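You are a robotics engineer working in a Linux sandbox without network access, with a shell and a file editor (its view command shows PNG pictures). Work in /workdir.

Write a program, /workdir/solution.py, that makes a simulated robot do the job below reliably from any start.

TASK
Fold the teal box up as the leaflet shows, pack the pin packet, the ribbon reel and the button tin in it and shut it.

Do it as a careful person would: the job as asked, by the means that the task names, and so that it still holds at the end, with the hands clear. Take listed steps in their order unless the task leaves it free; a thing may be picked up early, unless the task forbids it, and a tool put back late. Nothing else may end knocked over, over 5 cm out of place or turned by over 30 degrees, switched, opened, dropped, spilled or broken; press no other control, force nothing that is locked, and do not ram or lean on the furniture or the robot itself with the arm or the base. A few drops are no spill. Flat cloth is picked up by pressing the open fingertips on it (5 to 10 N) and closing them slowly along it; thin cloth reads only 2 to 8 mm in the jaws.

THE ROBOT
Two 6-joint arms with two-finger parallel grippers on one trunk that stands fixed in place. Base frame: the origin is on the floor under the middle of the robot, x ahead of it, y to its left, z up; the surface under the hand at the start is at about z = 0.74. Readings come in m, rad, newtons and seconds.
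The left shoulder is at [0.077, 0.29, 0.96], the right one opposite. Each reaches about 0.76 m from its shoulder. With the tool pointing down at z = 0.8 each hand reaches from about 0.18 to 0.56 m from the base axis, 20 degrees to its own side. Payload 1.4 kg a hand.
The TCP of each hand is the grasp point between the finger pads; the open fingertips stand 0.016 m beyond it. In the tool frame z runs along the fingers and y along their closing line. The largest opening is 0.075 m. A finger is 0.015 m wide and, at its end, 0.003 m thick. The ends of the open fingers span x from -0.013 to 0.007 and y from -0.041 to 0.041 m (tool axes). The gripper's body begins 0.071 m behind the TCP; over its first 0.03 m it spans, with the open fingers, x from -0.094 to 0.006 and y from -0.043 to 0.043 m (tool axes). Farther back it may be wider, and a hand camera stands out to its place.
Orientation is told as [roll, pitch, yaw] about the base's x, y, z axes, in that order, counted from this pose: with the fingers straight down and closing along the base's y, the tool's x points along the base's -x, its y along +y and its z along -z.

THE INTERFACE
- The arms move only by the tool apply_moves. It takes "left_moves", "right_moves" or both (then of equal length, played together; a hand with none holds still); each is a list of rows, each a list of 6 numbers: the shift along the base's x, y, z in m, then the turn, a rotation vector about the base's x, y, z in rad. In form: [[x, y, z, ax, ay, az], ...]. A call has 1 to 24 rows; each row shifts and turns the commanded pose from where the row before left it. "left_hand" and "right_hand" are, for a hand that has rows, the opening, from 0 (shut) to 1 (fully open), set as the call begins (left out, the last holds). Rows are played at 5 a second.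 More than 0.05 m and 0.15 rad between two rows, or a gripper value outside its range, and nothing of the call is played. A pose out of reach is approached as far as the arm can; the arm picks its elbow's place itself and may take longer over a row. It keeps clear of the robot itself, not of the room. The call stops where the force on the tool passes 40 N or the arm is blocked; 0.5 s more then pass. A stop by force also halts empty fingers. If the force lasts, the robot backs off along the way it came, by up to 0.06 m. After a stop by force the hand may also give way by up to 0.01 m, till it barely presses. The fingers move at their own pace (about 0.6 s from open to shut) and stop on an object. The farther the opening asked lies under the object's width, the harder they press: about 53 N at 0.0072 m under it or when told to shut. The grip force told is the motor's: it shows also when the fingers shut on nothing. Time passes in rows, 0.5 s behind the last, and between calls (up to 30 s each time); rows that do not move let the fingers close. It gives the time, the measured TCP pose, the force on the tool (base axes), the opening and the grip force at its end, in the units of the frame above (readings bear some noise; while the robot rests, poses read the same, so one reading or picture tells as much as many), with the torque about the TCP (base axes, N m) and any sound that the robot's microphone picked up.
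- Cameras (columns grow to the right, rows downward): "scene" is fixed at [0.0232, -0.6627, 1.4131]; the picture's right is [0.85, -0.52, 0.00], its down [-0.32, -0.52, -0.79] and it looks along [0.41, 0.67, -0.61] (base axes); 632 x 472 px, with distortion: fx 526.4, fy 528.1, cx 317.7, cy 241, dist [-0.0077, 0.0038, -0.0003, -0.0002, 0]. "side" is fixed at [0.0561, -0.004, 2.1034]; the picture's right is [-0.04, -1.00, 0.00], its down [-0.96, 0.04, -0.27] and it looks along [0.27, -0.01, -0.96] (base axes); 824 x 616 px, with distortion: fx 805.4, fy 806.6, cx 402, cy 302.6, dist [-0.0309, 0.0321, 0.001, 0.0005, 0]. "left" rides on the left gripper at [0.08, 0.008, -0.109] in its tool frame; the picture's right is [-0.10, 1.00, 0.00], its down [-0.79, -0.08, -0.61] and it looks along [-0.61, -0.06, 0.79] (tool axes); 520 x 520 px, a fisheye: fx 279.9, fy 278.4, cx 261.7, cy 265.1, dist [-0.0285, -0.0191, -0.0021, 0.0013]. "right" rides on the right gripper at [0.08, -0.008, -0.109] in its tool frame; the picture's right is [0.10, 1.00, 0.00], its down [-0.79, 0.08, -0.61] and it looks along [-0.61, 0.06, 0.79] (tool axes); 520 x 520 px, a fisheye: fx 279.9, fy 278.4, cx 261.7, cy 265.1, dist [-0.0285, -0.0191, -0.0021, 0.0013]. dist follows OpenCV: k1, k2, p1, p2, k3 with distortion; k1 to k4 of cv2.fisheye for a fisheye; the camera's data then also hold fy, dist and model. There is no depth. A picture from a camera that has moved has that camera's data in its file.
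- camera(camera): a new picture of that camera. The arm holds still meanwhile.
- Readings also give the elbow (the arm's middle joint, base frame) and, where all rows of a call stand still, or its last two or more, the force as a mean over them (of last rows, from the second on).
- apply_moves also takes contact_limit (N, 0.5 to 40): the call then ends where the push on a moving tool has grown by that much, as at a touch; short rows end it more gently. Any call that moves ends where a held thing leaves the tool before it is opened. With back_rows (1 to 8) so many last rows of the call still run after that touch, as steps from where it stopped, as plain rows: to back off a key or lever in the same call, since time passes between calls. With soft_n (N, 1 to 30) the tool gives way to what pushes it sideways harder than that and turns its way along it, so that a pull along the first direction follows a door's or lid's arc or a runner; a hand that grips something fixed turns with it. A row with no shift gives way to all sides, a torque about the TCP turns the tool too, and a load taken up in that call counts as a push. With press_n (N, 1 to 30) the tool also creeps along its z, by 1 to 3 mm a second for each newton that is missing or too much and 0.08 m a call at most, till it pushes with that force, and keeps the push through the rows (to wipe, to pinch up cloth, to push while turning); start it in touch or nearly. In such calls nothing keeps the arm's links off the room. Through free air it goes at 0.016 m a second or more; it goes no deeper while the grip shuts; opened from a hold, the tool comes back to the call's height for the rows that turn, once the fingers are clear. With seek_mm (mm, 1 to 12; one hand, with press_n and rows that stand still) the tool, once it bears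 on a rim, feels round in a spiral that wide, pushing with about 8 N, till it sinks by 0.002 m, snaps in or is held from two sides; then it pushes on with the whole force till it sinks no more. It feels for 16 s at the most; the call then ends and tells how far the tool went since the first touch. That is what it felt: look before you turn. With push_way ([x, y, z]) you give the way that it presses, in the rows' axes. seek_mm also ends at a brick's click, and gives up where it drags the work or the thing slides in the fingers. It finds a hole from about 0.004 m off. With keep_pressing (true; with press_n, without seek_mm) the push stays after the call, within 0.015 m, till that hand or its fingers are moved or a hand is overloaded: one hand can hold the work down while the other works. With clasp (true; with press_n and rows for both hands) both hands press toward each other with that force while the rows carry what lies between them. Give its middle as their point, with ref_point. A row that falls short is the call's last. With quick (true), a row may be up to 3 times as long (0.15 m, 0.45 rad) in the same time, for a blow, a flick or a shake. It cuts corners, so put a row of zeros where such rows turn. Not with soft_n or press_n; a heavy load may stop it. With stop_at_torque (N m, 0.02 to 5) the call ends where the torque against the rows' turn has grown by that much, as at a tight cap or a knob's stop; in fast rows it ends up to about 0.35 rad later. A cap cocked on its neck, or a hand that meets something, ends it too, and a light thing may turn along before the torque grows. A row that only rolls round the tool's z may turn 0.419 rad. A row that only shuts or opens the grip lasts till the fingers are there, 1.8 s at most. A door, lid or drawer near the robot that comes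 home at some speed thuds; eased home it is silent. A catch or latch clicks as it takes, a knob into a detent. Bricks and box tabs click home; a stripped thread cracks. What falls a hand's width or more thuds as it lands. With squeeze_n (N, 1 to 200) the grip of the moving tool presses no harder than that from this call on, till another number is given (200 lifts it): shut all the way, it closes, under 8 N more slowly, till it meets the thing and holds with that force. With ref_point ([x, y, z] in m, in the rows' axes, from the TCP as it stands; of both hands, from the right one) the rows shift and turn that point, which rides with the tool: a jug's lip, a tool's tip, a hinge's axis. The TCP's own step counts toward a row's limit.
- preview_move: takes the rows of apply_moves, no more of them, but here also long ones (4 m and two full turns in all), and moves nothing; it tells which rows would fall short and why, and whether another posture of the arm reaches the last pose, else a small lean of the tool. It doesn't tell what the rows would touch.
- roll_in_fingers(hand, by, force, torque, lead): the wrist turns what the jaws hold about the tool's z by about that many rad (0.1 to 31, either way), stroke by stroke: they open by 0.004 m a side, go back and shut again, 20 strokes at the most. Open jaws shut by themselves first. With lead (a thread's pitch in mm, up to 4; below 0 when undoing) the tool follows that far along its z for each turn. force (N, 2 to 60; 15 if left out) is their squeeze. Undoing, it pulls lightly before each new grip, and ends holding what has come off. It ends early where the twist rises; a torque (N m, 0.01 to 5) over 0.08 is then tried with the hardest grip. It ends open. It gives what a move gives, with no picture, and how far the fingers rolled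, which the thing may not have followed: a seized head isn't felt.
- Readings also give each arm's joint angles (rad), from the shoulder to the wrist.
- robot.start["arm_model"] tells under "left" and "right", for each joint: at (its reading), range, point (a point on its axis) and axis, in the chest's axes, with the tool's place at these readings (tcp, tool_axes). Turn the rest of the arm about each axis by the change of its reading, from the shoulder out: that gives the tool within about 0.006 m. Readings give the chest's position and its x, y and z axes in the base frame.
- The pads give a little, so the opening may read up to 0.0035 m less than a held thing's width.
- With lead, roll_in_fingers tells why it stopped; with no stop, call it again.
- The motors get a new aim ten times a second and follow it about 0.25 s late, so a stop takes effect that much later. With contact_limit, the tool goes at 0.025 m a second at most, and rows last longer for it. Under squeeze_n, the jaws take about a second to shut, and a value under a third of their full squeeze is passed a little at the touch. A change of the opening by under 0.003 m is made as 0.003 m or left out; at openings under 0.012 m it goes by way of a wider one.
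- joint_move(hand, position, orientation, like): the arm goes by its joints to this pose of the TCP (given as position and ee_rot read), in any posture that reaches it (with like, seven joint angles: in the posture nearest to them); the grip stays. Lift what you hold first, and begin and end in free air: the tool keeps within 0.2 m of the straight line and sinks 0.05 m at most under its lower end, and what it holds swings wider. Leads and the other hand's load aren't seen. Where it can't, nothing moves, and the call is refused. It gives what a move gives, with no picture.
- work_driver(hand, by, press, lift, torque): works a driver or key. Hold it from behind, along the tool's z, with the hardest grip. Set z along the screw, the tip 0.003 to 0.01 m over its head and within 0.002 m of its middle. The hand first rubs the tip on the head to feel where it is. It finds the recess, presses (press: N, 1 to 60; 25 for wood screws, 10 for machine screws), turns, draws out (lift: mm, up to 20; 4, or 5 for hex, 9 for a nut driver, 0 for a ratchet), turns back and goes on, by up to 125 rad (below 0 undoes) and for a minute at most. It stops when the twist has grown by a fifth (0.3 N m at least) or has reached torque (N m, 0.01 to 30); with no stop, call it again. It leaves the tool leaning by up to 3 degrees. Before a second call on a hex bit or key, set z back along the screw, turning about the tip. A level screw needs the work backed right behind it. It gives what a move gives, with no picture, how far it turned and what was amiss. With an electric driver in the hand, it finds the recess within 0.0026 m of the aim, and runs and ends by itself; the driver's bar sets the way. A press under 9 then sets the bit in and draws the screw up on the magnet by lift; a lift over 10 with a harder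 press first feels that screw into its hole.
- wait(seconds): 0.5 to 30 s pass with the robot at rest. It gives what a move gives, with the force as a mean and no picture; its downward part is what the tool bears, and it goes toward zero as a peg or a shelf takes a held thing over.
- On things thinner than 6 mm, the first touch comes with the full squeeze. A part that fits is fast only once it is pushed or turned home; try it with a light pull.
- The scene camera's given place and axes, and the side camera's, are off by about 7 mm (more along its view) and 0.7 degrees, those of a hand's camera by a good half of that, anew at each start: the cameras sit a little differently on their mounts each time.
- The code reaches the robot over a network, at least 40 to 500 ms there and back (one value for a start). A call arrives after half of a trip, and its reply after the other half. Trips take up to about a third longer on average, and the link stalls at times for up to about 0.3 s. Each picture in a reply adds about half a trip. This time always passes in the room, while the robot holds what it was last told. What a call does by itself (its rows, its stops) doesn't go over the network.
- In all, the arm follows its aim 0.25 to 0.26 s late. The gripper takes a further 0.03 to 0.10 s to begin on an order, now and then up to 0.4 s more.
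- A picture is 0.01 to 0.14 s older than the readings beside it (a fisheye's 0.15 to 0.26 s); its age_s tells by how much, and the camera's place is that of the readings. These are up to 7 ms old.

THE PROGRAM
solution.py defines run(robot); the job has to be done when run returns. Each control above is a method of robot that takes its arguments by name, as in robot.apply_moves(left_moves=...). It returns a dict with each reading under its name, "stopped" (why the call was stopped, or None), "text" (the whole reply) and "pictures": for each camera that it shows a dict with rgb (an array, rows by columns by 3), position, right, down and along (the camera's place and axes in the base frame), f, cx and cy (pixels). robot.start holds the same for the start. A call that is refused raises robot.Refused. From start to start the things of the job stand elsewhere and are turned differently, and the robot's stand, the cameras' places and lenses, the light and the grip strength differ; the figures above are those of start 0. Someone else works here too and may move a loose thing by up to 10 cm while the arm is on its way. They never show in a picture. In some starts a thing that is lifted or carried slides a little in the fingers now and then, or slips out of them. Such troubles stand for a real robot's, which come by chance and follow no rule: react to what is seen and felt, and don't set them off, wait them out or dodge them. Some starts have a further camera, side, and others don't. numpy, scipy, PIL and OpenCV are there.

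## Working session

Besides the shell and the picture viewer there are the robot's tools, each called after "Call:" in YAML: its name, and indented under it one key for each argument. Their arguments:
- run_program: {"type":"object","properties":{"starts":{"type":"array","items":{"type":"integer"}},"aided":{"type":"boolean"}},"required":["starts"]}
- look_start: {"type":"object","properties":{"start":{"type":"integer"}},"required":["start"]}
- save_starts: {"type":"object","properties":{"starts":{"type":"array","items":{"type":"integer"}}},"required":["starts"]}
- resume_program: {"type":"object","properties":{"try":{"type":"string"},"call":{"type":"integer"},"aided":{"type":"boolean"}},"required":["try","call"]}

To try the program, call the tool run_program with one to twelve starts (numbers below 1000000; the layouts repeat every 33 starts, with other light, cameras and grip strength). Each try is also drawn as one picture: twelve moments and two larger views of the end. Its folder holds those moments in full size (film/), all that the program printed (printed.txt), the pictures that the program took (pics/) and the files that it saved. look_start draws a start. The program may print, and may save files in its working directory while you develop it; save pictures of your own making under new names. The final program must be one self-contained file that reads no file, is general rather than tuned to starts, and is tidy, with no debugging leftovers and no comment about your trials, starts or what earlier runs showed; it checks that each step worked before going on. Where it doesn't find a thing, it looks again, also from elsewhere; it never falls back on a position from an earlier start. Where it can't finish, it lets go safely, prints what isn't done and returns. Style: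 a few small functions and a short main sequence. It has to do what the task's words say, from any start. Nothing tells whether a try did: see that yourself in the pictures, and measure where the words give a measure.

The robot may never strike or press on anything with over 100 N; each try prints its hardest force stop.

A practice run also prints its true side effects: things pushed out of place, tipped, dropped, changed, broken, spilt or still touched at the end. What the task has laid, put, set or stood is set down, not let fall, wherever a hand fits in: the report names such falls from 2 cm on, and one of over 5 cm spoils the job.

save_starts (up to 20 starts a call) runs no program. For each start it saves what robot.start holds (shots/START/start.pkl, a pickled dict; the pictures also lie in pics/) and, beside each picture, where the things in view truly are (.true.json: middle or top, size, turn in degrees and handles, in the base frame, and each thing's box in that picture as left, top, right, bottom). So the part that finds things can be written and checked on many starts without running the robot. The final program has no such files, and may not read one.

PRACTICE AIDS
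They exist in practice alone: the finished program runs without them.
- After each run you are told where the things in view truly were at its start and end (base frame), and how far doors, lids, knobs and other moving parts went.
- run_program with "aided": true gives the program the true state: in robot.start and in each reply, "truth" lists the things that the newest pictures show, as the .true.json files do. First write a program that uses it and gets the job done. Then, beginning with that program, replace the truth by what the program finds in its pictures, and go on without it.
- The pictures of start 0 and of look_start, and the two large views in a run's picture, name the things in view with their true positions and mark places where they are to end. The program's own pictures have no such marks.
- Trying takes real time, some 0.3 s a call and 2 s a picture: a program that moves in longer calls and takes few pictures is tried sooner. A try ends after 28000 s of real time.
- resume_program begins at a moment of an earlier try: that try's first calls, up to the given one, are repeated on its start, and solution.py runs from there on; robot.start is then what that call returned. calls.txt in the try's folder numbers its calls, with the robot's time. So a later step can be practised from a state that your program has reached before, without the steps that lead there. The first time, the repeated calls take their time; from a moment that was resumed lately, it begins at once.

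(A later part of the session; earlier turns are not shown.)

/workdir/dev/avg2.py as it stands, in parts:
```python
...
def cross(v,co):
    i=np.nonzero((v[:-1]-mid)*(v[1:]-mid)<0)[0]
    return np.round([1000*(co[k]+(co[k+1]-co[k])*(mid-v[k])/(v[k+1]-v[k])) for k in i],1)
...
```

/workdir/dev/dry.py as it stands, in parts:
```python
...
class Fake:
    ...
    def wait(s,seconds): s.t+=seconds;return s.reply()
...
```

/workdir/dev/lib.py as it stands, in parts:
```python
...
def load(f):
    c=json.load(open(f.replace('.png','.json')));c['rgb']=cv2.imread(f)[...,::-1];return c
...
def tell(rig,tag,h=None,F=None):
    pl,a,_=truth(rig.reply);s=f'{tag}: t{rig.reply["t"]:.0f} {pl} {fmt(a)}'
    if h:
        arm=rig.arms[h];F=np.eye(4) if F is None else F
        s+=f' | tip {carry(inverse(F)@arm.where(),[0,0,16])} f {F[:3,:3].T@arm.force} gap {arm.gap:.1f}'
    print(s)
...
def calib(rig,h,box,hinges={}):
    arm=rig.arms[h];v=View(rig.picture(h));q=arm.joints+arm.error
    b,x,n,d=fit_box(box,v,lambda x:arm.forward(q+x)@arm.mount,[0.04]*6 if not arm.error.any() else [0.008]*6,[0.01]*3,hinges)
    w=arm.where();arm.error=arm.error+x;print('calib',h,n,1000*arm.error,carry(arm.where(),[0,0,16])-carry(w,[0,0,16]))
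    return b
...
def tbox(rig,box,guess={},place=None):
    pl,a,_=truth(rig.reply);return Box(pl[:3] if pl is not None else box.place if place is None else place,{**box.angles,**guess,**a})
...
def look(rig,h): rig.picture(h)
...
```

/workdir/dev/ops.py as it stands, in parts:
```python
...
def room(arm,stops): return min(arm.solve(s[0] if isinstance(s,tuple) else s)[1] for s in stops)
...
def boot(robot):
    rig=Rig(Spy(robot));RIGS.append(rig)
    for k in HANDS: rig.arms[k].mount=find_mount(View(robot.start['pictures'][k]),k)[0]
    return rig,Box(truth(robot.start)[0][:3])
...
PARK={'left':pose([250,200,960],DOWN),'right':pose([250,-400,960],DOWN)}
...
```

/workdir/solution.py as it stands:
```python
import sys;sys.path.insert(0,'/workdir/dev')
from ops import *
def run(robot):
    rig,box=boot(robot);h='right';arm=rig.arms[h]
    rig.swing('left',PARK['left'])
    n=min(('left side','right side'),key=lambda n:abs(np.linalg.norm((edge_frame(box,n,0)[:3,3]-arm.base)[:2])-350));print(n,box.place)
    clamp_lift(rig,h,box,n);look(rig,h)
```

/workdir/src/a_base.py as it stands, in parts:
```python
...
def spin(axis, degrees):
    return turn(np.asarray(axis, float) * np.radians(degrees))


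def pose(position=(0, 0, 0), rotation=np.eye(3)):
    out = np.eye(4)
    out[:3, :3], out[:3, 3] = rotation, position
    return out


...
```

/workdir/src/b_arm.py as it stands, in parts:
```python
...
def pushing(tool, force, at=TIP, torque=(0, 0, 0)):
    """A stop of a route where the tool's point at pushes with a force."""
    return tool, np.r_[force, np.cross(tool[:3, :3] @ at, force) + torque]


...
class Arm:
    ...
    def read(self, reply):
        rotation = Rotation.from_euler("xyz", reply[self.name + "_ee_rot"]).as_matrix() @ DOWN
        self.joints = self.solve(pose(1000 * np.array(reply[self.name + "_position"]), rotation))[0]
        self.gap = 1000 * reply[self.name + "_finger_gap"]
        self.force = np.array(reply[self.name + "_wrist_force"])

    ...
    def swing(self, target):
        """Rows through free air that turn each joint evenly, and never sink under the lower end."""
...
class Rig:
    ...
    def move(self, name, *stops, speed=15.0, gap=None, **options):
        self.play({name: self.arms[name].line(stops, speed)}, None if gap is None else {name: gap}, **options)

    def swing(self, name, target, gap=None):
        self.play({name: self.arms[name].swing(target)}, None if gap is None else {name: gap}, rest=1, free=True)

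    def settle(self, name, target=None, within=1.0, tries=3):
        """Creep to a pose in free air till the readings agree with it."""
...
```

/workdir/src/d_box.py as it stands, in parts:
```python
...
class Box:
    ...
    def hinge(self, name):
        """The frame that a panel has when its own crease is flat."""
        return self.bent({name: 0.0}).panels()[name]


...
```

```bash
cd /workdir; ls runs | tail -8; ls runs/041_start26 runs/041_start26/film runs/041_start26/pics; cat runs/041_start26/printed.txt; cat runs/041_start8/printed.txt; cat dev/dry.py; cat old/click040.py; cat runs/028_start26/solution.py; cat runs/033_start26/solution.py
```

```text
036_start26
037_start26
038_start26
039_start26
040_start26
041_start26
041_start4
041_start8
runs/041_start26:
calls.txt
film
film.png
pics
printed.txt
solution.py

runs/041_start26/film:
00_0s.png
01_6s.png
02_6s.png
03_12s.png
04_12s.png
05_18s.png
06_18s.png
07_25s.png
08_25s.png
09_30s.png
10_30s.png
11_30s.png

runs/041_start26/pics:
000_left.json
000_left.png
000_right.json
000_right.png
000_scene.json
000_scene.png
000_side.json
000_side.png
008_right.json
008_right.png
024_right.json
024_right.png
right side [ 429. -182.  -87.]
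calib right 131 [ -8.4 -33.5  50.6 -56.9 -18.8  10.8] [1.6 0.8 1.3]
 down: t16 [ 429. -182.  -87.  741.    0.]  | tip [-30.1   1.3   1.6] f [-1.  -1.2 15.9] gap 74.7
 shut: t18 [ 429. -185.  -87.  741.    0.]  | tip [-32.1   1.3   1.8] f [ 1.4 -1.1 15.1] gap 67.7
   grip 10.8
 roll6: t20 [ 429. -185.  -87.  741.    0.] RS13 | tip [-31.8   2.4   7.3] f [ 1.6 -1.9 10.5] gap 67.1
 roll14: t22 [ 430. -188.  -86.  741.    0.]  | tip [-35.3   2.2  11. ] f [-0.2 -1.  12.9] gap 53.7
 roll24: t23 [ 430. -193.  -86.  741.    0.]  | tip [-43.4   3.4  11. ] f [ 0.5 -0.9 10.4] gap 27.1
 roll35: t25 [ 430. -198.  -85.  741.    0.]  | tip [-51.1   4.1   5.8] f [ 0.7 -1.6  7.7] gap 0.0
 free: t30 [ 428. -181.  -87.  741.    0.]  | tip [-32.2   2.1  64.6] f [-0.  -0.4 -0.6] gap 74.7
right side [ 409. -145.  -89.]
calib right 114 [ 11.5 -42.6  63.6 -96.5  -4.9 -88.9] [7.  2.2 0.7]
 down: t17 [ 409. -145.  -89.  741.    0.]  | tip [-30.9   0.5   2.3] f [-3.3  0.1 17. ] gap 74.5
 shut: t19 [ 409. -147.  -89.  741.    0.]  | tip [-31.7   0.7   1.9] f [ 1.7 -1.1 15.6] gap 65.5
   grip 10.2
 roll6: t20 [ 409. -147.  -89.  741.    0.] RS14 | tip [-31.3   1.    7.3] f [ 2.  -1.3 14.2] gap 64.9
 roll14: t22 [ 409. -147.  -89.  741.    0.] RS7 | tip [-33.2   1.9  12.1] f [-0.1  0.2 12.8] gap 56.4
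 roll24: t24 [ 409. -153.  -89.  741.    0.] RS7 | tip [-42.6   3.2  10.4] f [ 0.3 -0.   8.6] gap 23.0
 roll35: t26 [ 409. -157.  -88.  741.    0.] RS7 | tip [-49.5   4.5   6.2] f [ 1.  -0.8  7.2] gap 0.0
 free: t30 [ 406. -140.  -90.  741.    0.] RS7 | tip [-31.5  -1.5  66.6] f [-0.5  0.7 -0.4] gap 74.5
"dry run of solution.py with a robot that just follows: python3 dev/dry.py [start]"
import sys,os,runpy;sys.path.insert(0,'/workdir/dev')
os.environ['DRY']='1'
from lib import *
import lib
class Fake:
    Refused=RuntimeError
    def __init__(s,n):
        s.start=start(n);s.start['truth']=json.load(open(glob.glob(f'/workdir/shots/{n}/**/*side.true.json',recursive=True)[0]));s.t=0;s.rig=None
    def reply(s):
        out={'t':s.t,'stopped':None,'text':'','truth':[]}
        for h,a in lib.RIGS[-1].arms.items():
            T=a.forward(a.aim);out[h+'_position']=T[:3,3]/1000;out[h+'_ee_rot']=Rotation.from_matrix(T[:3,:3]@DOWN).as_euler('xyz')
            out[h+'_finger_gap']=0.0027;out[h+'_wrist_force']=out[h+'_torque']=np.zeros(3)
        return out
    def apply_moves(s,**k):
        s.t+=0.2*len(k.get('left_moves') or k['right_moves'])+1;return s.reply()
    def wait(s,seconds): s.t+=seconds;return s.reply()
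row=Arm.row;low=[9,999,999]
def spyrow(a,T,load):
    q,r=a.solve(T);o=[b for b in lib.RIGS[-1].arms.values() if b is not a][0];B=a.balls(q)
    new=[r,clearance(B,o.balls(o.aim)),(B[:10,2]-B[:10,3]).min()-TABLE];low[:]=np.minimum(low,new)
    if r<-0.02: print('   JOINTS',a.name,(100*q).round(),r)
    return row(a,T,load)
Arm.row=spyrow
def dtell(rig,tag,*a): print(f'{tag}: t{rig.reply["t"]:.0f} room {low[0]:.2f} arms {low[1]:.0f} table {low[2]:.0f}');low[:]=[9,999,999]
lib.tell=dtell;lib.calib=lambda rig,h,box,hinges={}:box;lib.mark=lambda *a,**k:None;lib.look=lambda *a,**k:None
os.chdir('/tmp');runpy.run_path('/workdir/solution.py')['run'](Fake(int(sys.argv[1]) if len(sys.argv)>1 else 26))
import sys;sys.path.insert(0,'/workdir/dev')
from ops import *
def run(robot):
    rig,k=again(robot,38,'rolled')
    box=k['box'];h='right';arm=rig.arms[h];L=rig.arms['left'];B=box.frame();print(box.place,fmt(box.angles))
    rig.move(h,up(pose(-60*B[:3,1])@arm.goal(),20))
    rig.move('left',L.goal());shut(rig,'left',50);rig.move('left',up(L.goal(),70));press_on(rig,box,(-15,215),46);tell(rig,'held','left',B)
    box=tbox(rig,box);B=box.frame();mark(rig,'held',box=box)
    def Rr(*a): return roller(B,*a,x=-20,s=1)
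    w=[[Rr((-92,78),15,(.1,0)),Rr((-80,66),15,(1,-1)),Rr((-60,60),5,(2,-4)),Rr((-44,50),0,(0,-4))],[Rr((-47,38),-4,(-2,-4)),Rr((-52,30),-4,(-5,-3))],
       [Rr((-68.5,26),-4,(-10,0))],[Rr((-68.5,19),-4,(-10,-3))],[Rr((-68.5,13),-4,(-10,-8))],[Rr((-68.5,10),-4,(-10,-14))]]
    rig.swing(h,up(w[0][0][0],30),gap=65)
    for i,st in enumerate(w):
        rig.move(h,*st,speed=10,rest=1);B2=tbox(rig,box).frame();tell(rig,f'sweep{i}',h,B2);print('   P',carry(inverse(B2)@arm.where(),[0,33.8,16]),'Q',carry(inverse(B2)@arm.where(),[0,-33.8,16]))
        if i in(1,2): mark(rig,f'sw{i}',box=box)
    look(rig,h);mark(rig,'down',box=box)
    rig.move(h,Rr((-55,24),-4,(-.1,0)),Rr((-30,30),-4,(-.1,0)),Rr((-30,70),-4,(-.1,0)));tell(rig,'free',h,B);look(rig,h);mark(rig,'rolled',box=tbox(rig,box))
import sys;sys.path.insert(0,'/workdir/dev')
from ops import *
def run(robot):
    rig,k=again(robot,25,'pinch')
    box=k['box'];h='right';arm=rig.arms[h];L=rig.arms['left'];B=box.frame();n='right side';ax=-B[:3,1]
    G=lambda b,phi,f=0:pushing(pivot(box,'left side',b)@grip(box,n,phi,37,22,1),-f*B[:3,:3]@spin(Y,-b)@X)
    def seg(*w):
        w=np.array(w,float);return [G(*p) for a,b in zip(w,w[1:]) for p in np.linspace(a,b,5)[1:]]
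    rig.move('left',pushing(hold2(B,[-94,0,3],-X,38),-15*Z+5*B[:3,0],(6,0,16)));rig.move('left',pushing(hold2(B,[-94,0,3],-X,38),-15*Z,(6,0,16)));tell(rig,'L','left',B)
    rig.move(h,*seg((3,33,0),(30,20,3),(80,12,5)),speed=22,rest=1);tell(rig,'top',h,B)
    rig.move(h,*seg((80,12,5),(42,20,1)),speed=22,rest=1)
    leave(rig)
    rig.move(h,*seg((42,20,1),(0,50,0)),speed=22,rest=1);tell(rig,'flat',h,B)
    arc=lambda a,b,m:[pushing(G(0,p)[0],-4*Z,torque=m*ax) for p in np.linspace(a,b,7)]
    rig.move(h,*arc(50,138,300),speed=22,rest=1);tell(rig,'over',h,B)
    rig.robot.wait(seconds=30)
    rig.move(h,*arc(136,84,30),speed=22,rest=1)
    shut(rig,h,30);rig.move(h,back(arm.goal(),70));tell(rig,'free');box=tbox(rig,box,{'right side':80,'left side':38});mark(rig,'right',box=box)
    n='left side';B=box.frame();ax=B[:3,1];sg=-1
    P=lambda phi,d=25:grip(box,n,phi,-40,d,sg)
    a=box.angles[n];a0=next(p for p in range(int(a),95,2) if arm.solve(P(p))[1]>0.1 and arm.solve(up(P(p),50))[1]>0.05);print('a0',a0)
    T=pose(carry(P(a,24),TIP)-carry(P(a0),TIP))@P(a0)
    rig.swing(h,up(T,50),gap=50);rig.move(h,T,speed=12);shut(rig,h);tell(rig,'shut',h,B)
    arc=lambda a,b,m:[pushing(P(p),-4*Z,torque=m*ax) for p in np.linspace(a,b,7)]
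    rig.move(h,*arc(a0,138,300),speed=22,rest=1);tell(rig,'over',h,B)
    rig.robot.wait(seconds=30)
    rig.move(h,*arc(136,84,30),speed=22,rest=1);shut(rig,h,30);rig.move(h,back(arm.goal(),70));tell(rig,'free');box=tbox(rig,box,{n:82});mark(rig,'sides',box=box)
    goal=(372,-350,-16)
    carry_box(rig,box,goal,'right side',-30);tell(rig,'carried');box=tbox(rig,box,place=goal)
    press_on(rig,box,(-10,278),46);tell(rig,'held');box=tbox(rig,box);mark(rig,'held',box=box)
    for n,w in (('right front ear',0),('left front ear',15),('right back ear',0),('left back ear',0)): box=fold_ear(rig,box,n,wait=w)
    mark(rig,'ears',box=box)
import sys;sys.path.insert(0,'/workdir/dev')
from ops import *
def run(robot):
    rig,k=again(robot,29,'held')
    box=k['box'];h='right';arm=rig.arms[h];L=rig.arms['left'];B=box.frame()
    def G(f,r,i,Fa,Fn,M,s):
        b=box.bent({'front':f,'rim':r});P=b.panels()['front']
        return pushing(grip(b,'inner',i,37*s,23,s),-Fa*P[:3,1]+Fn*P[:3,2],torque=M*P[:3,0])
    s=scoop2(rig,box,'inner',lambda s:G(27,3,3,0,0,0,s)[0],deg=50)
    def seg(*w):
        w=np.array(w,float);return [G(*p,s) for a,b in zip(w,w[1:]) for p in np.linspace(a,b,5)[1:]]
    rig.move(h,*seg((27,3,3,2,1,0),(40,0,0,5,3,0)),speed=15,rest=1);tell(rig,'f40',h,B)
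    rig.move(h,*seg((40,0,0,5,3,0),(90,0,0,4,3,0)),speed=22,rest=1);tell(rig,'front',h,B);mark(rig,'up',box=box,s=s)
    w=[(90,0,0,4,3,0),(91,6,4,3,4,100),(92,13,9,2,4.5,170),(91,25,7,2,4,150),(90,40,6,2,2,120),(89,52,6,2,1,120)]
    for a,b in zip(w,w[1:]):
        rig.move(h,*seg(a,b),speed=15,rest=1);tell(rig,f'{b}',h,B)
    mark(rig,'bent',box=box,s=s);rig.robot.wait(seconds=8)
    rig.move(h,*seg(w[-1],(55,33,0,0,0,0)),speed=22,rest=1);shut(rig,h,30);rig.move(h,back(arm.goal(),50));tell(rig,'free',h,B)
    look(rig,h);box=tbox(rig,box,{'front':50});mark(rig,'front',box=box)
```

View /workdir/start0/pics/000_scene.png

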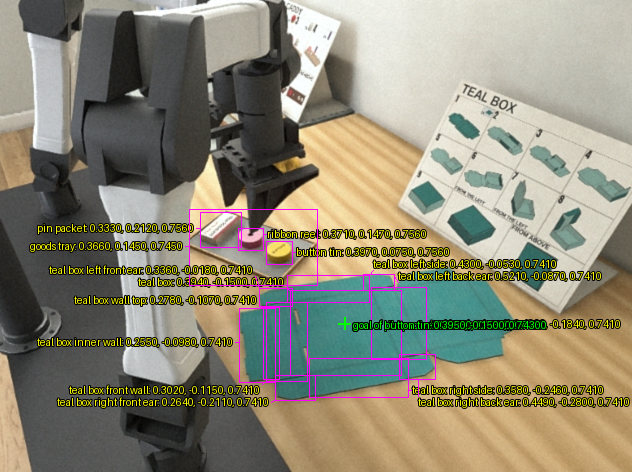

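View /workdir/start0/pics/000_side.png

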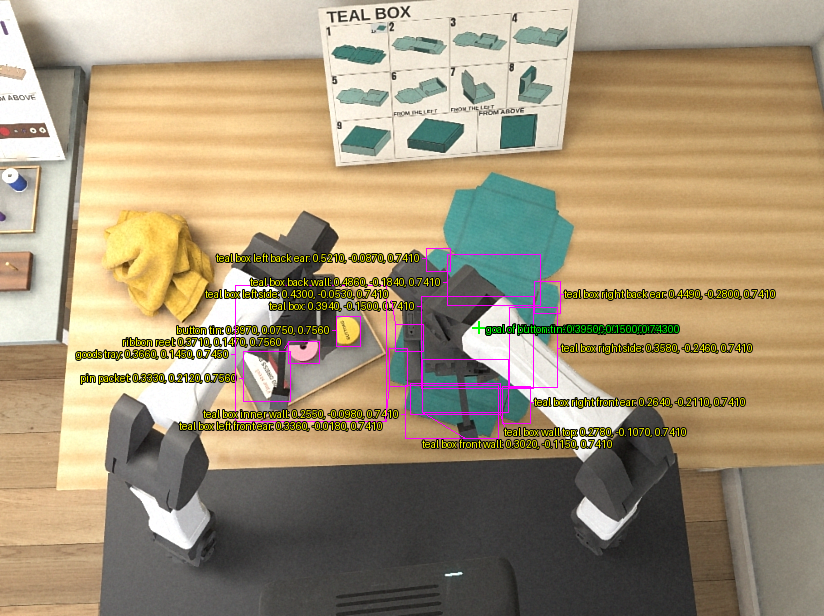

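```bash
cd /workdir; python3 - <<'E'
import json,glob
T=json.load(open(glob.glob('shots/26/**/*side.true.json',recursive=True)[0]))
T=T['things'] if isinstance(T,dict) else T
for t in T:
    if 'teal' in t['name'] or 'tin' in t['name']: print({k:v for k,v in t.items() if k not in('box','centre')})
E
tail -5 runs/040_start26/printed.txt; ls view | head -50
```

```text
{'name': 'teal box', 'size': [0.163, 0.153, 0.003], 'yaw': -87.0, 'tilt': 0, 'foot_top_z': [0.74, 0.743]}
{'name': 'teal box inside', 'top': [0.431, -0.182, 0.743], 'size': [0.136, 0.116], 'yaw': -87.0}
{'name': 'button tin', 'size': [0.049, 0.049, 0.02], 'yaw': -98.0, 'tilt': 0, 'foot_top_z': [0.746, 0.766]}
{'name': 'teal box left front ear', 'handles': [[0.303, -0.095, 0.741]], 'moves': 'turns', 'axis': [-0.06, 1.0, 0.0], 'pivot': [0.35, -0.083, 0.741], 'now': -0.0, 'shut_open': [90.0, 0.0]}
{'name': 'teal box wall top', 'moves': 'turns', 'axis': [-0.06, 1.0, 0.0], 'pivot': [0.31, -0.189, 0.741], 'now': -0.0, 'shut_open': [90.0, 0.0]}
{'name': 'teal box front wall', 'moves': 'turns', 'axis': [-0.06, 1.0, 0.0], 'pivot': [0.353, -0.187, 0.741], 'now': -0.0, 'shut_open': [90.0, 0.0]}
{'name': 'teal box inner wall', 'handles': [[0.269, -0.191, 0.741]], 'moves': 'turns', 'axis': [-0.06, 1.0, 0.0], 'pivot': [0.303, -0.189, 0.741], 'now': 0.0, 'shut_open': [90.0, 0.0]}
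{'name': 'teal box left side', 'moves': 'turns', 'axis': [1.0, 0.06, 0.0], 'pivot': [0.425, -0.101, 0.741], 'now': 0.0, 'shut_open': [90.0, 0.0]}
{'name': 'teal box right front ear', 'handles': [[0.314, -0.288, 0.741]], 'moves': 'turns', 'axis': [-0.06, 1.0, 0.0], 'pivot': [0.362, -0.29, 0.741], 'now': -0.0, 'shut_open': [90.0, 0.0]}
{'name': 'teal box right side', 'moves': 'turns', 'axis': [-1.0, -0.06, 0.0], 'pivot': [0.434, -0.264, 0.741], 'now': 0.0, 'shut_open': [90.0, 0.0]}
{'name': 'teal box left back ear', 'handles': [[0.539, -0.082, 0.741]], 'moves': 'turns', 'axis': [0.06, -1.0, 0.0], 'pivot': [0.496, -0.075, 0.741], 'now': 0.0, 'shut_open': [90.0, 0.0]}
{'name': 'teal box back wall', 'moves': 'turns', 'axis': [0.06, -1.0, 0.0], 'pivot': [0.506, -0.178, 0.741], 'now': -0.0, 'shut_open': [90.0, 0.0]}
{'name': 'teal box right back ear', 'handles': [[0.55, -0.274, 0.741]], 'moves': 'turns', 'axis': [0.06, -1.0, 0.0], 'pivot': [0.508, -0.282, 0.741], 'now': 0.0, 'shut_open': [90.0, 0.0]}
sweep5: t434 [ 359. -345.  -46.  742.    0.] F90 Rim81 In100 LS89 LF90 RS89 RF90 | tip [ -7.2 -69.4  30.7] f [-6.9 11.  22.3] gap 65.2
   P [-36.5 -66.2  14.2] Q [ 22.1 -72.6  47.1]
mark down: call 165
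free: t438 [ 359. -345.  -46.  742.    0.] F89 Rim80 In99 LS89 LF90 RS89 RF90 | tip [ 14.6 -30.7  87.5] f [-0.6 -0.2 -0.3] gap 64.9
mark rolled: call 167
a.png
b.png
```

View /workdir/runs/040_start26/film.png

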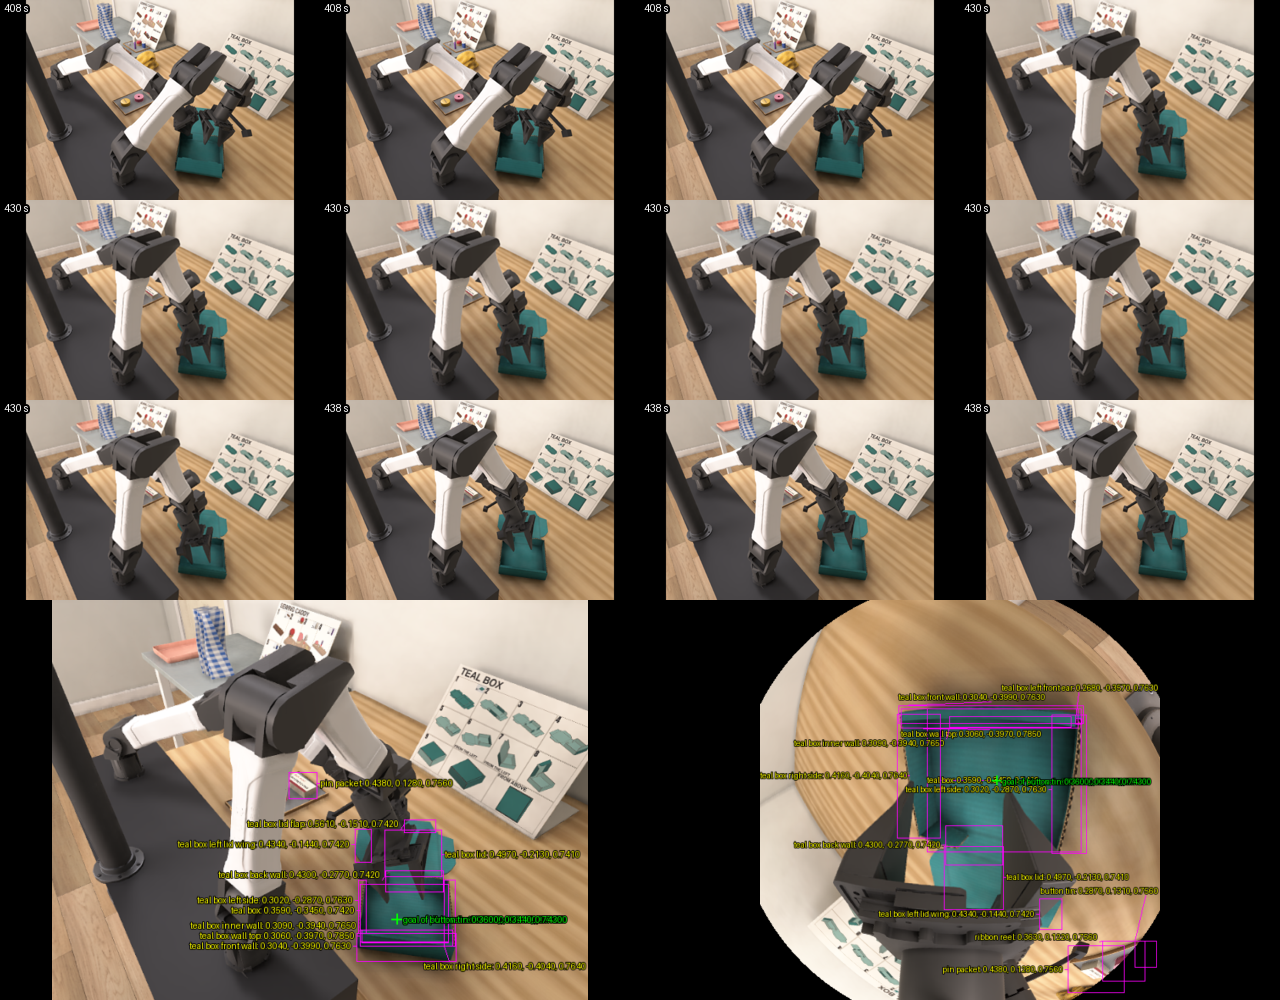

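```bash
cd /workdir; cp solution.py old/clamp041.py; cat >> dev/ops.py <<'E'
def clamp(H,sg,d,g,alpha,z=0,dn=0,outer=0,psi=0):
    "H: hinge frame; the pin's pad d inside the crease, z over the card; outer: N that the outer tip presses down"
    R=spin(Y,psi)@spin(X,alpha)@np.c_[np.cross(Y*sg,-Z),Y*sg,-Z];at=np.array([0,-sg*(g/2+1.35),16])
    T=H@pose(np.array([0,-d-1.35,z+1.35])-R@at,R)
    return pushing(T,-dn*Z,at,torque=-H[:3,0]*outer*g*np.cos(np.radians(alpha)))
def fold2(rig,h,box,n,along=0,a1=28,a2=30,sq=18,dn=22,gend=16,hold=0,press=None,sp=14):
    arm=rig.arms[h];w=OUTLINES[n][:,1].max();H=box.hinge(n)@pose(along*X);d=71-w
    sg=max((1,-1),key=lambda s:room(arm,[clamp(H,s,d,75,a) for a in (0,a2)]+[clamp(H,s,d,75,0,60)]))
    C=lambda *a,**k:clamp(H,sg,d,*a,**k);say=lambda t:tell(rig,t,h,H)
    rig.swing(h,C(75,-2,60)[0],gap=75);rig.move(h,C(75,-2,12),free=True,speed=12);rig.settle(h);calib(rig,h,box);rig.settle(h,C(75,-2,5)[0])
    rig.move(h,C(75,-2),C(75,-2,dn=dn,outer=4),speed=12,rest=1);say(' down')
    rig.move(h,C(70,-2,dn=dn,outer=3),gap=0,squeeze_n=sq,rest=3);say(' shut')
    rig.move(h,C(70,4,dn=dn,outer=-5),C(67,14,dn=dn,outer=-3),C(63,a1,dn=dn,outer=0),speed=sp);say(' stroke1')
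    rig.move(h,C(75,a1/2,dn=6),C(75,0,dn=6),gap=75,squeeze_n=200,speed=25);say(' back')
    rig.move(h,C(75,0,dn=dn),speed=25)
    rig.move(h,C(66,0,dn=dn),gap=0,squeeze_n=sq,rest=2);say(' shut')
    rig.move(h,C(60,12,dn=dn,outer=-3),C(45,a2-5,dn=dn),C(30,a2,dn=dn+4,outer=4),C(gend,a2,dn=dn+4,outer=8),speed=sp,rest=2);say(' stroke2')
    if press is not None: rig.move(h,C(arm.gap,press,dn=dn,outer=dn*.8),speed=15,rest=1);say(' press')
    if hold: rig.robot.wait(seconds=hold)
    rig.move(h,C(gend,a2,dn=3),speed=25);rig.move(h,C(75,a2/2,10),C(75,5,70),gap=75,squeeze_n=200,speed=25);say(' free')
E
cat > solution.py <<'E'
import sys;sys.path.insert(0,'/workdir/dev')
from ops import *
def run(robot):
    rig,box=boot(robot);h='right';arm=rig.arms[h]
    rig.swing('left',PARK['left'])
    A=box.place[1]<-160
    fold2(rig,h,box,'right side',sq=18 if A else 25,dn=22 if A else 29,a2=33,hold=10);look(rig,h)
    box=tbox(rig,box)
    fold2(rig,h,box,'left side',sq=14 if A else 20,dn=22 if A else 29,a2=33,hold=10);look(rig,h)
E
for s in 26 8; do python3 dev/dry.py $s 2>&1 | grep -av '^ *File\|\^\^' | tail -18; done
```

```text
[1] 
 down: t10 room 0.30 arms 151 table 67
 shut: t12 room 0.81 arms 379 table 67
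 stroke1: t15 room 0.63 arms 299 table 56
 back: t16 room 0.70 arms 320 table 62
 shut: t19 room 0.81 arms 373 table 70
 stroke2: t22 room 0.56 arms 270 table 39
 free: t36 room 0.56 arms 270 table 39
 down: t45 room 0.48 arms 217 table 67
 shut: t46 room 0.66 arms 220 table 67
 stroke1: t49 room 0.69 arms 229 table 56
 back: t51 room 0.68 arms 224 table 62
 shut: t54 room 0.68 arms 224 table 70
 stroke2: t57 room 0.73 arms 239 table 39
 free: t70 room 0.53 arms 228 table 39
[1] 
 down: t11 room 0.11 arms 152 table 67
 shut: t13 room 0.87 arms 349 table 67
 stroke1: t15 room 0.58 arms 262 table 56
 back: t17 room 0.64 arms 276 table 60
 shut: t21 room 0.86 arms 342 table 70
 stroke2: t24 room 0.48 arms 233 table 39
 free: t38 room 0.48 arms 233 table 39
 down: t46 room 0.46 arms 178 table 67
 shut: t48 room 0.64 arms 183 table 67
 stroke1: t50 room 0.69 arms 191 table 56
 back: t52 room 0.67 arms 186 table 60
 shut: t56 room 0.67 arms 186 table 70
 stroke2: t59 room 0.74 arms 202 table 39
 free: t73 room 0.54 arms 191 table 39
```

Call:
run_program:
  starts: [26,8]
  aided: true

```text
start 26: the program crashed; ended at 17 s after 11 calls; force stops 1, the hardest at 40 N; side effects: notions is still touched; notions right side is still touched; picture: runs/042_start26/film.png
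truly, at the start (base frame, m): teal box middle [0.429, -0.182, 0.741], turned -87.0 degrees; pin packet middle [0.438, 0.128, 0.756], turned -87.0 degrees; teal box inside top [0.431, -0.182, 0.743], turned -87.0 degrees; ribbon reel middle [0.363, 0.122, 0.756], turned 90.0 degrees; button tin middle [0.287, 0.131, 0.756], turned -98.0 degrees; teal box left front ear middle [0.323, -0.085, 0.741], turned to -0.0 degrees (shut 90.0, open 0.0); goods tray middle [0.363, 0.127, 0.745], turned -90.0 degrees; teal box wall top middle [0.306, -0.189, 0.741], turned to -0.0 degrees (shut 90.0, open 0.0); teal box front wall middle [0.331, -0.188, 0.741], turned to -0.0 degrees (shut 90.0, open 0.0); teal box inner wall middle [0.282, -0.191, 0.741], turned to 0.0 degrees (shut 90.0, open 0.0); teal box left side middle [0.423, -0.079, 0.741], turned to 0.0 degrees (shut 90.0, open 0.0); teal box right front ear middle [0.335, -0.291, 0.741], turned to -0.0 degrees (shut 90.0, open 0.0); teal box right side middle [0.435, -0.285, 0.741], turned to 0.0 degrees (shut 90.0, open 0.0); teal box left back ear middle [0.521, -0.074, 0.741], turned to 0.0 degrees (shut 90.0, open 0.0); teal box back wall middle [0.527, -0.177, 0.741], turned to -0.0 degrees (shut 90.0, open 0.0); teal box right back ear middle [0.533, -0.28, 0.741], turned to 0.0 degrees (shut 90.0, open 0.0)
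truly, at the end (base frame, m): teal box middle [0.429, -0.184, 0.741], turned -87.0 degrees; pin packet middle [0.438, 0.128, 0.756], turned -87.0 degrees; teal box inside top [0.431, -0.184, 0.743], turned -87.0 degrees; ribbon reel middle [0.363, 0.122, 0.756], turned 90.0 degrees; button tin middle [0.287, 0.131, 0.756], turned -98.0 degrees; teal box right side middle [0.435, -0.287, 0.742], turned to 0.3 degrees (shut 90.0, open 0.0); teal box right front ear middle [0.335, -0.292, 0.742], turned to 0.0 degrees (shut 90.0, open 0.0); teal box right back ear middle [0.533, -0.281, 0.742], turned to 0.3 degrees (shut 90.0, open 0.0); teal box front wall middle [0.331, -0.19, 0.742], turned to 0.0 degrees (shut 90.0, open 0.0); teal box back wall middle [0.527, -0.178, 0.742], turned to 0.1 degrees (shut 90.0, open 0.0); teal box wall top middle [0.306, -0.191, 0.742], turned to 0.0 degrees (shut 90.0, open 0.0); teal box inner wall middle [0.282, -0.192, 0.742], turned to 0.0 degrees (shut 90.0, open 0.0); teal box left side middle [0.423, -0.081, 0.742], turned to 0.1 degrees (shut 90.0, open 0.0); teal box right lid wing middle [0.628, -0.266, 0.742], turned to 0.1 degrees (shut 90.0, open 0.0); teal box lid middle [0.62, -0.173, 0.742], turned to -0.1 degrees (shut 90.0, open 0.0); teal box left front ear middle [0.323, -0.087, 0.742], turned to -0.0 degrees (shut 90.0, open 0.0)
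truly, parts that move: teal box left front ear turns from 90 (shut) to 0 (open) degrees: -0 at the start, -0 to -0 on the way, -0 at the end; teal box wall top turns from 90 (shut) to 0 (open) degrees: -0 at the start, -0 to -0 on the way, 0 at the end; teal box front wall turns from 90 (shut) to 0 (open) degrees: -0 at the start, -0 to -0 on the way, 0 at the end; teal box inner wall turns from 90 (shut) to 0 (open) degrees: 0 at the start, 0 to 0 on the way, 0 at the end; teal box left side turns from 90 (shut) to 0 (open) degrees: 0 at the start, 0 to 0.1 on the way, 0.1 at the end; teal box right front ear turns from 90 (shut) to 0 (open) degrees: -0 at the start, -0 to -0 on the way, 0 at the end; teal box right side turns from 90 (shut) to 0 (open) degrees: 0 at the start, 0 to 0.3 on the way, 0.3 at the end; teal box left back ear turns from 90 (shut) to 0 (open) degrees: 0 at the start, 0 to 0 on the way, 0 at the end
calib right 128 [-12.1 -29.9  43.9 -53.4 -21.5   9.9] [ 2.6 -0.   1.2]
 down: t15 [ 429. -182.  -87.  741.    0.]  | tip [ 1.8 10.9 -0.6] f [-1.5 -0.6 26.2] gap 75.0
[11] stops so far: 1, the hardest at 40 N
[11] stopped in row 2 (right hand): the force on the tool passed its limit at 40 N (the readings are from after the stop); the commanded pose is now the measured one
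Traceback (most recent call last):
  File "solution.py", line 7, in run
    fold2(rig,h,box,'right side',sq=18 if A else 25,dn=22 if A else 29,a2=33,hold=10);look(rig,h)
    ~~~~~^^^^^^^^^^^^^^^^^^^^^^^^^^^^^^^^^^^^^^^^^^^^^^^^^^^^^^^^^^^^^^^^^^^^^^^^^^^^
  File "/workdir/dev/ops.py", line 148, in fold2
    rig.move(h,C(70,-2,dn=dn,outer=3),gap=0,squeeze_n=sq,rest=3);say(' shut')
    ~~~~~~~~^^^^^^^^^^^^^^^^^^^^^^^^^^^^^^^^^^^^^^^^^^^^^^^^^^^^
  File "lib", line 239, in move
  File "lib", line 233, in play
lib.Trouble: a move was stopped: stopped in row 2 (right hand): the force on the tool passed its limit at 40 N (the readings are from after the stop); the commanded pose is now the measured one

start 8: the program crashed; ended at 18 s after 11 calls; force stops 1, the hardest at 40 N; side effects: notions is still touched; notions right side is still touched; picture: runs/042_start8/film.png
truly, at the start (base frame, m): teal box middle [0.409, -0.145, 0.741], turned -89.0 degrees; pin packet middle [0.428, 0.155, 0.756], turned 138.0 degrees; teal box inside top [0.41, -0.145, 0.743], turned -89.0 degrees; ribbon reel middle [0.477, 0.212, 0.756], turned -45.0 degrees; button tin middle [0.538, 0.259, 0.756], turned 127.0 degrees; teal box left front ear middle [0.307, -0.043, 0.741], turned to -0.0 degrees (shut 90.0, open 0.0); teal box inner wall middle [0.261, -0.147, 0.741], turned to 0.0 degrees (shut 90.0, open 0.0); teal box wall top middle [0.286, -0.146, 0.741], turned to -0.0 degrees (shut 90.0, open 0.0); teal box front wall middle [0.31, -0.146, 0.741], turned to -0.0 degrees (shut 90.0, open 0.0); teal box left side middle [0.408, -0.042, 0.741], turned to 0.0 degrees (shut 90.0, open 0.0); teal box right front ear middle [0.31, -0.249, 0.741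], turned to -0.0 degrees (shut 90.0, open 0.0); goods tray middle [0.481, 0.208, 0.745], turned 135.0 degrees; teal box right side middle [0.41, -0.248, 0.741], turned to 0.0 degrees (shut 90.0, open 0.0); teal box left back ear middle [0.505, -0.041, 0.741], turned to 0.0 degrees (shut 90.0, open 0.0); teal box back wall middle [0.507, -0.144, 0.741], turned to -0.0 degrees (shut 90.0, open 0.0); teal box right back ear middle [0.507, -0.247, 0.741], turned to 0.0 degrees (shut 90.0, open 0.0)
truly, at the end (base frame, m): teal box middle [0.409, -0.146, 0.741], turned -89.0 degrees; pin packet middle [0.428, 0.155, 0.756], turned 138.0 degrees; teal box inside top [0.41, -0.146, 0.743], turned -89.0 degrees; ribbon reel middle [0.477, 0.212, 0.756], turned -45.0 degrees; button tin middle [0.538, 0.259, 0.756], turned 127.0 degrees; teal box right side middle [0.41, -0.249, 0.742], turned to 0.5 degrees (shut 90.0, open 0.0); teal box right front ear middle [0.31, -0.25, 0.742], turned to 0.0 degrees (shut 90.0, open 0.0); teal box right back ear middle [0.507, -0.247, 0.742], turned to 0.1 degrees (shut 90.0, open 0.0); teal box front wall middle [0.31, -0.147, 0.742], turned to 0.1 degrees (shut 90.0, open 0.0); teal box back wall middle [0.507, -0.145, 0.742], turned to 0.1 degrees (shut 90.0, open 0.0); teal box wall top middle [0.286, -0.147, 0.742], turned to -0.0 degrees (shut 90.0, open 0.0); teal box inner wall middle [0.261, -0.147, 0.742], turned to -0.0 degrees (shut 90.0, open 0.0); teal box left side middle [0.408, -0.042, 0.742], turned to 0.0 degrees (shut 90.0, open 0.0); teal box right lid wing middle [0.604, -0.237, 0.742], turned to 0.0 degrees (shut 90.0, open 0.0); teal box left front ear middle [0.307, -0.044, 0.742], turned to 0.0 degrees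 (shut 90.0, open 0.0); teal box lid middle [0.6, -0.143, 0.742], turned to -0.1 degrees (shut 90.0, open 0.0)
truly, parts that move: teal box left front ear turns from 90 (shut) to 0 (open) degrees: -0 at the start, -0 to -0 on the way, 0 at the end; teal box inner wall turns from 90 (shut) to 0 (open) degrees: 0 at the start, 0 to 0 on the way, -0 at the end; teal box wall top turns from 90 (shut) to 0 (open) degrees: -0 at the start, -0 to -0 on the way, -0 at the end; teal box front wall turns from 90 (shut) to 0 (open) degrees: -0 at the start, -0 to 0.1 on the way, 0.1 at the end; teal box left side turns from 90 (shut) to 0 (open) degrees: 0 at the start, 0 to 0 on the way, 0 at the end; teal box right front ear turns from 90 (shut) to 0 (open) degrees: -0 at the start, -0 to -0 on the way, 0 at the end; teal box right side turns from 90 (shut) to 0 (open) degrees: 0 at the start, 0 to 0.5 on the way, 0.5 at the end; teal box left back ear turns from 90 (shut) to 0 (open) degrees: 0 at the start, 0 to 0 on the way, 0 at the end
calib right 104 [  4.2 -33.1  49.5 -89.6  -7.8 -90.9] [ 9.4  0.3 -0.2]
 down: t17 [ 409. -145.  -89.  741.    0.]  | tip [ 3.3 12.  -4.3] f [ 1.1 -0.6 32.7] gap 75.0
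[11] stops so far: 1, the hardest at 40 N
[11] stopped in row 1 (right hand): the force on the tool passed its limit at 40 N (the readings are from after the stop); the commanded pose is now the measured one
Traceback (most recent call last):
  File "solution.py", line 7, in run
    fold2(rig,h,box,'right side',sq=18 if A else 25,dn=22 if A else 29,a2=33,hold=10);look(rig,h)
    ~~~~~^^^^^^^^^^^^^^^^^^^^^^^^^^^^^^^^^^^^^^^^^^^^^^^^^^^^^^^^^^^^^^^^^^^^^^^^^^^^
  File "/workdir/dev/ops.py", line 148, in fold2
    rig.move(h,C(70,-2,dn=dn,outer=3),gap=0,squeeze_n=sq,rest=3);say(' shut')
    ~~~~~~~~^^^^^^^^^^^^^^^^^^^^^^^^^^^^^^^^^^^^^^^^^^^^^^^^^^^^
  File "lib", line 239, in move
  File "lib", line 233, in play
lib.Trouble: a move was stopped: stopped in row 1 (right hand): the force on the tool passed its limit at 40 N (the readings are from after the stop); the commanded pose is now the measured one
```

```bash
cd /workdir; python3 - <<'E'
s=open('dev/ops.py').read()
s=s[:s.index('def fold2')]+'''def fold2(rig,h,box,n,along=0,a1=28,a2=30,sq=17,dn=14,gend=16,hold=0,press=None,sp=14):
    arm=rig.arms[h];w=OUTLINES[n][:,1].max();H=box.hinge(n)@pose(along*X);d=71-w
    sg=max((1,-1),key=lambda s:room(arm,[clamp(H,s,d,75,a) for a in (0,a2)]+[clamp(H,s,d,75,0,60)]))
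    C=lambda *a,**k:clamp(H,sg,d,*a,**k);say=lambda t:tell(rig,t,h,H)
    rig.swing(h,C(75,-2,60)[0],gap=75);rig.move(h,C(75,-2,12),free=True,speed=12);rig.settle(h);calib(rig,h,box);rig.settle(h,C(75,-2,5)[0])
    rig.move(h,C(75,-2),C(75,-2,dn=8,outer=4),speed=12,rest=1);say(' down')
    rig.move(h,C(70,-2,dn=8,outer=3),gap=0,squeeze_n=10,rest=3);say(' shut')
    rig.move(h,C(70,-2,dn=dn,outer=2),gap=0,squeeze_n=sq,rest=1);say(' tight')
    rig.move(h,C(70,4,dn=dn,outer=-5),C(67,14,dn=dn,outer=-3),C(63,a1,dn=dn,outer=0),speed=sp);say(' stroke1')
    rig.move(h,C(63,a1,dn=3),speed=25)
    rig.move(h,C(75,a1/2,dn=1),C(75,0,dn=1),gap=75,squeeze_n=200,speed=25);say(' back')
    rig.move(h,C(75,0,dn=8),speed=25)
    rig.move(h,C(66,0,dn=8),gap=0,squeeze_n=6,rest=4);say(' shut')
    rig.move(h,C(66,0,dn=dn),C(60,12,dn=dn,outer=-3),C(45,a2-5,dn=dn),C(30,a2,dn=dn+4,outer=4),C(gend,a2,dn=dn+4,outer=8),speed=sp,rest=2,gap=0,squeeze_n=sq);say(' stroke2')
    if press is not None: rig.move(h,C(arm.gap,press,dn=dn,outer=dn*.8),speed=15,rest=1);say(' press')
    if hold: rig.robot.wait(seconds=hold)
    rig.move(h,C(gend,a2,dn=3),speed=25);rig.move(h,C(75,a2/2,10),C(75,5,70),gap=75,squeeze_n=200,speed=25);say(' free')
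'''
open('dev/ops.py','w').write(s)
E
cat > solution.py <<'E'
import sys;sys.path.insert(0,'/workdir/dev')
from ops import *
def run(robot):
    rig,box=boot(robot);h='right';arm=rig.arms[h]
    rig.swing('left',PARK['left'])
    A=box.place[1]<-160
    fold2(rig,h,box,'right side',sq=17 if A else 22,dn=14 if A else 18,a2=33,hold=10);look(rig,h)
    box=tbox(rig,box)
    fold2(rig,h,box,'left side',sq=17 if A else 22,dn=18 if A else 18,a2=33,hold=10,sp=22);look(rig,h)
E
python3 dev/dry.py 26 2>&1 | grep -av '^ *File\|\^\^' | tail -2
```

```text
 stroke2: t62 room 0.68 arms 227 table 39
 free: t76 room 0.53 arms 228 table 39
```

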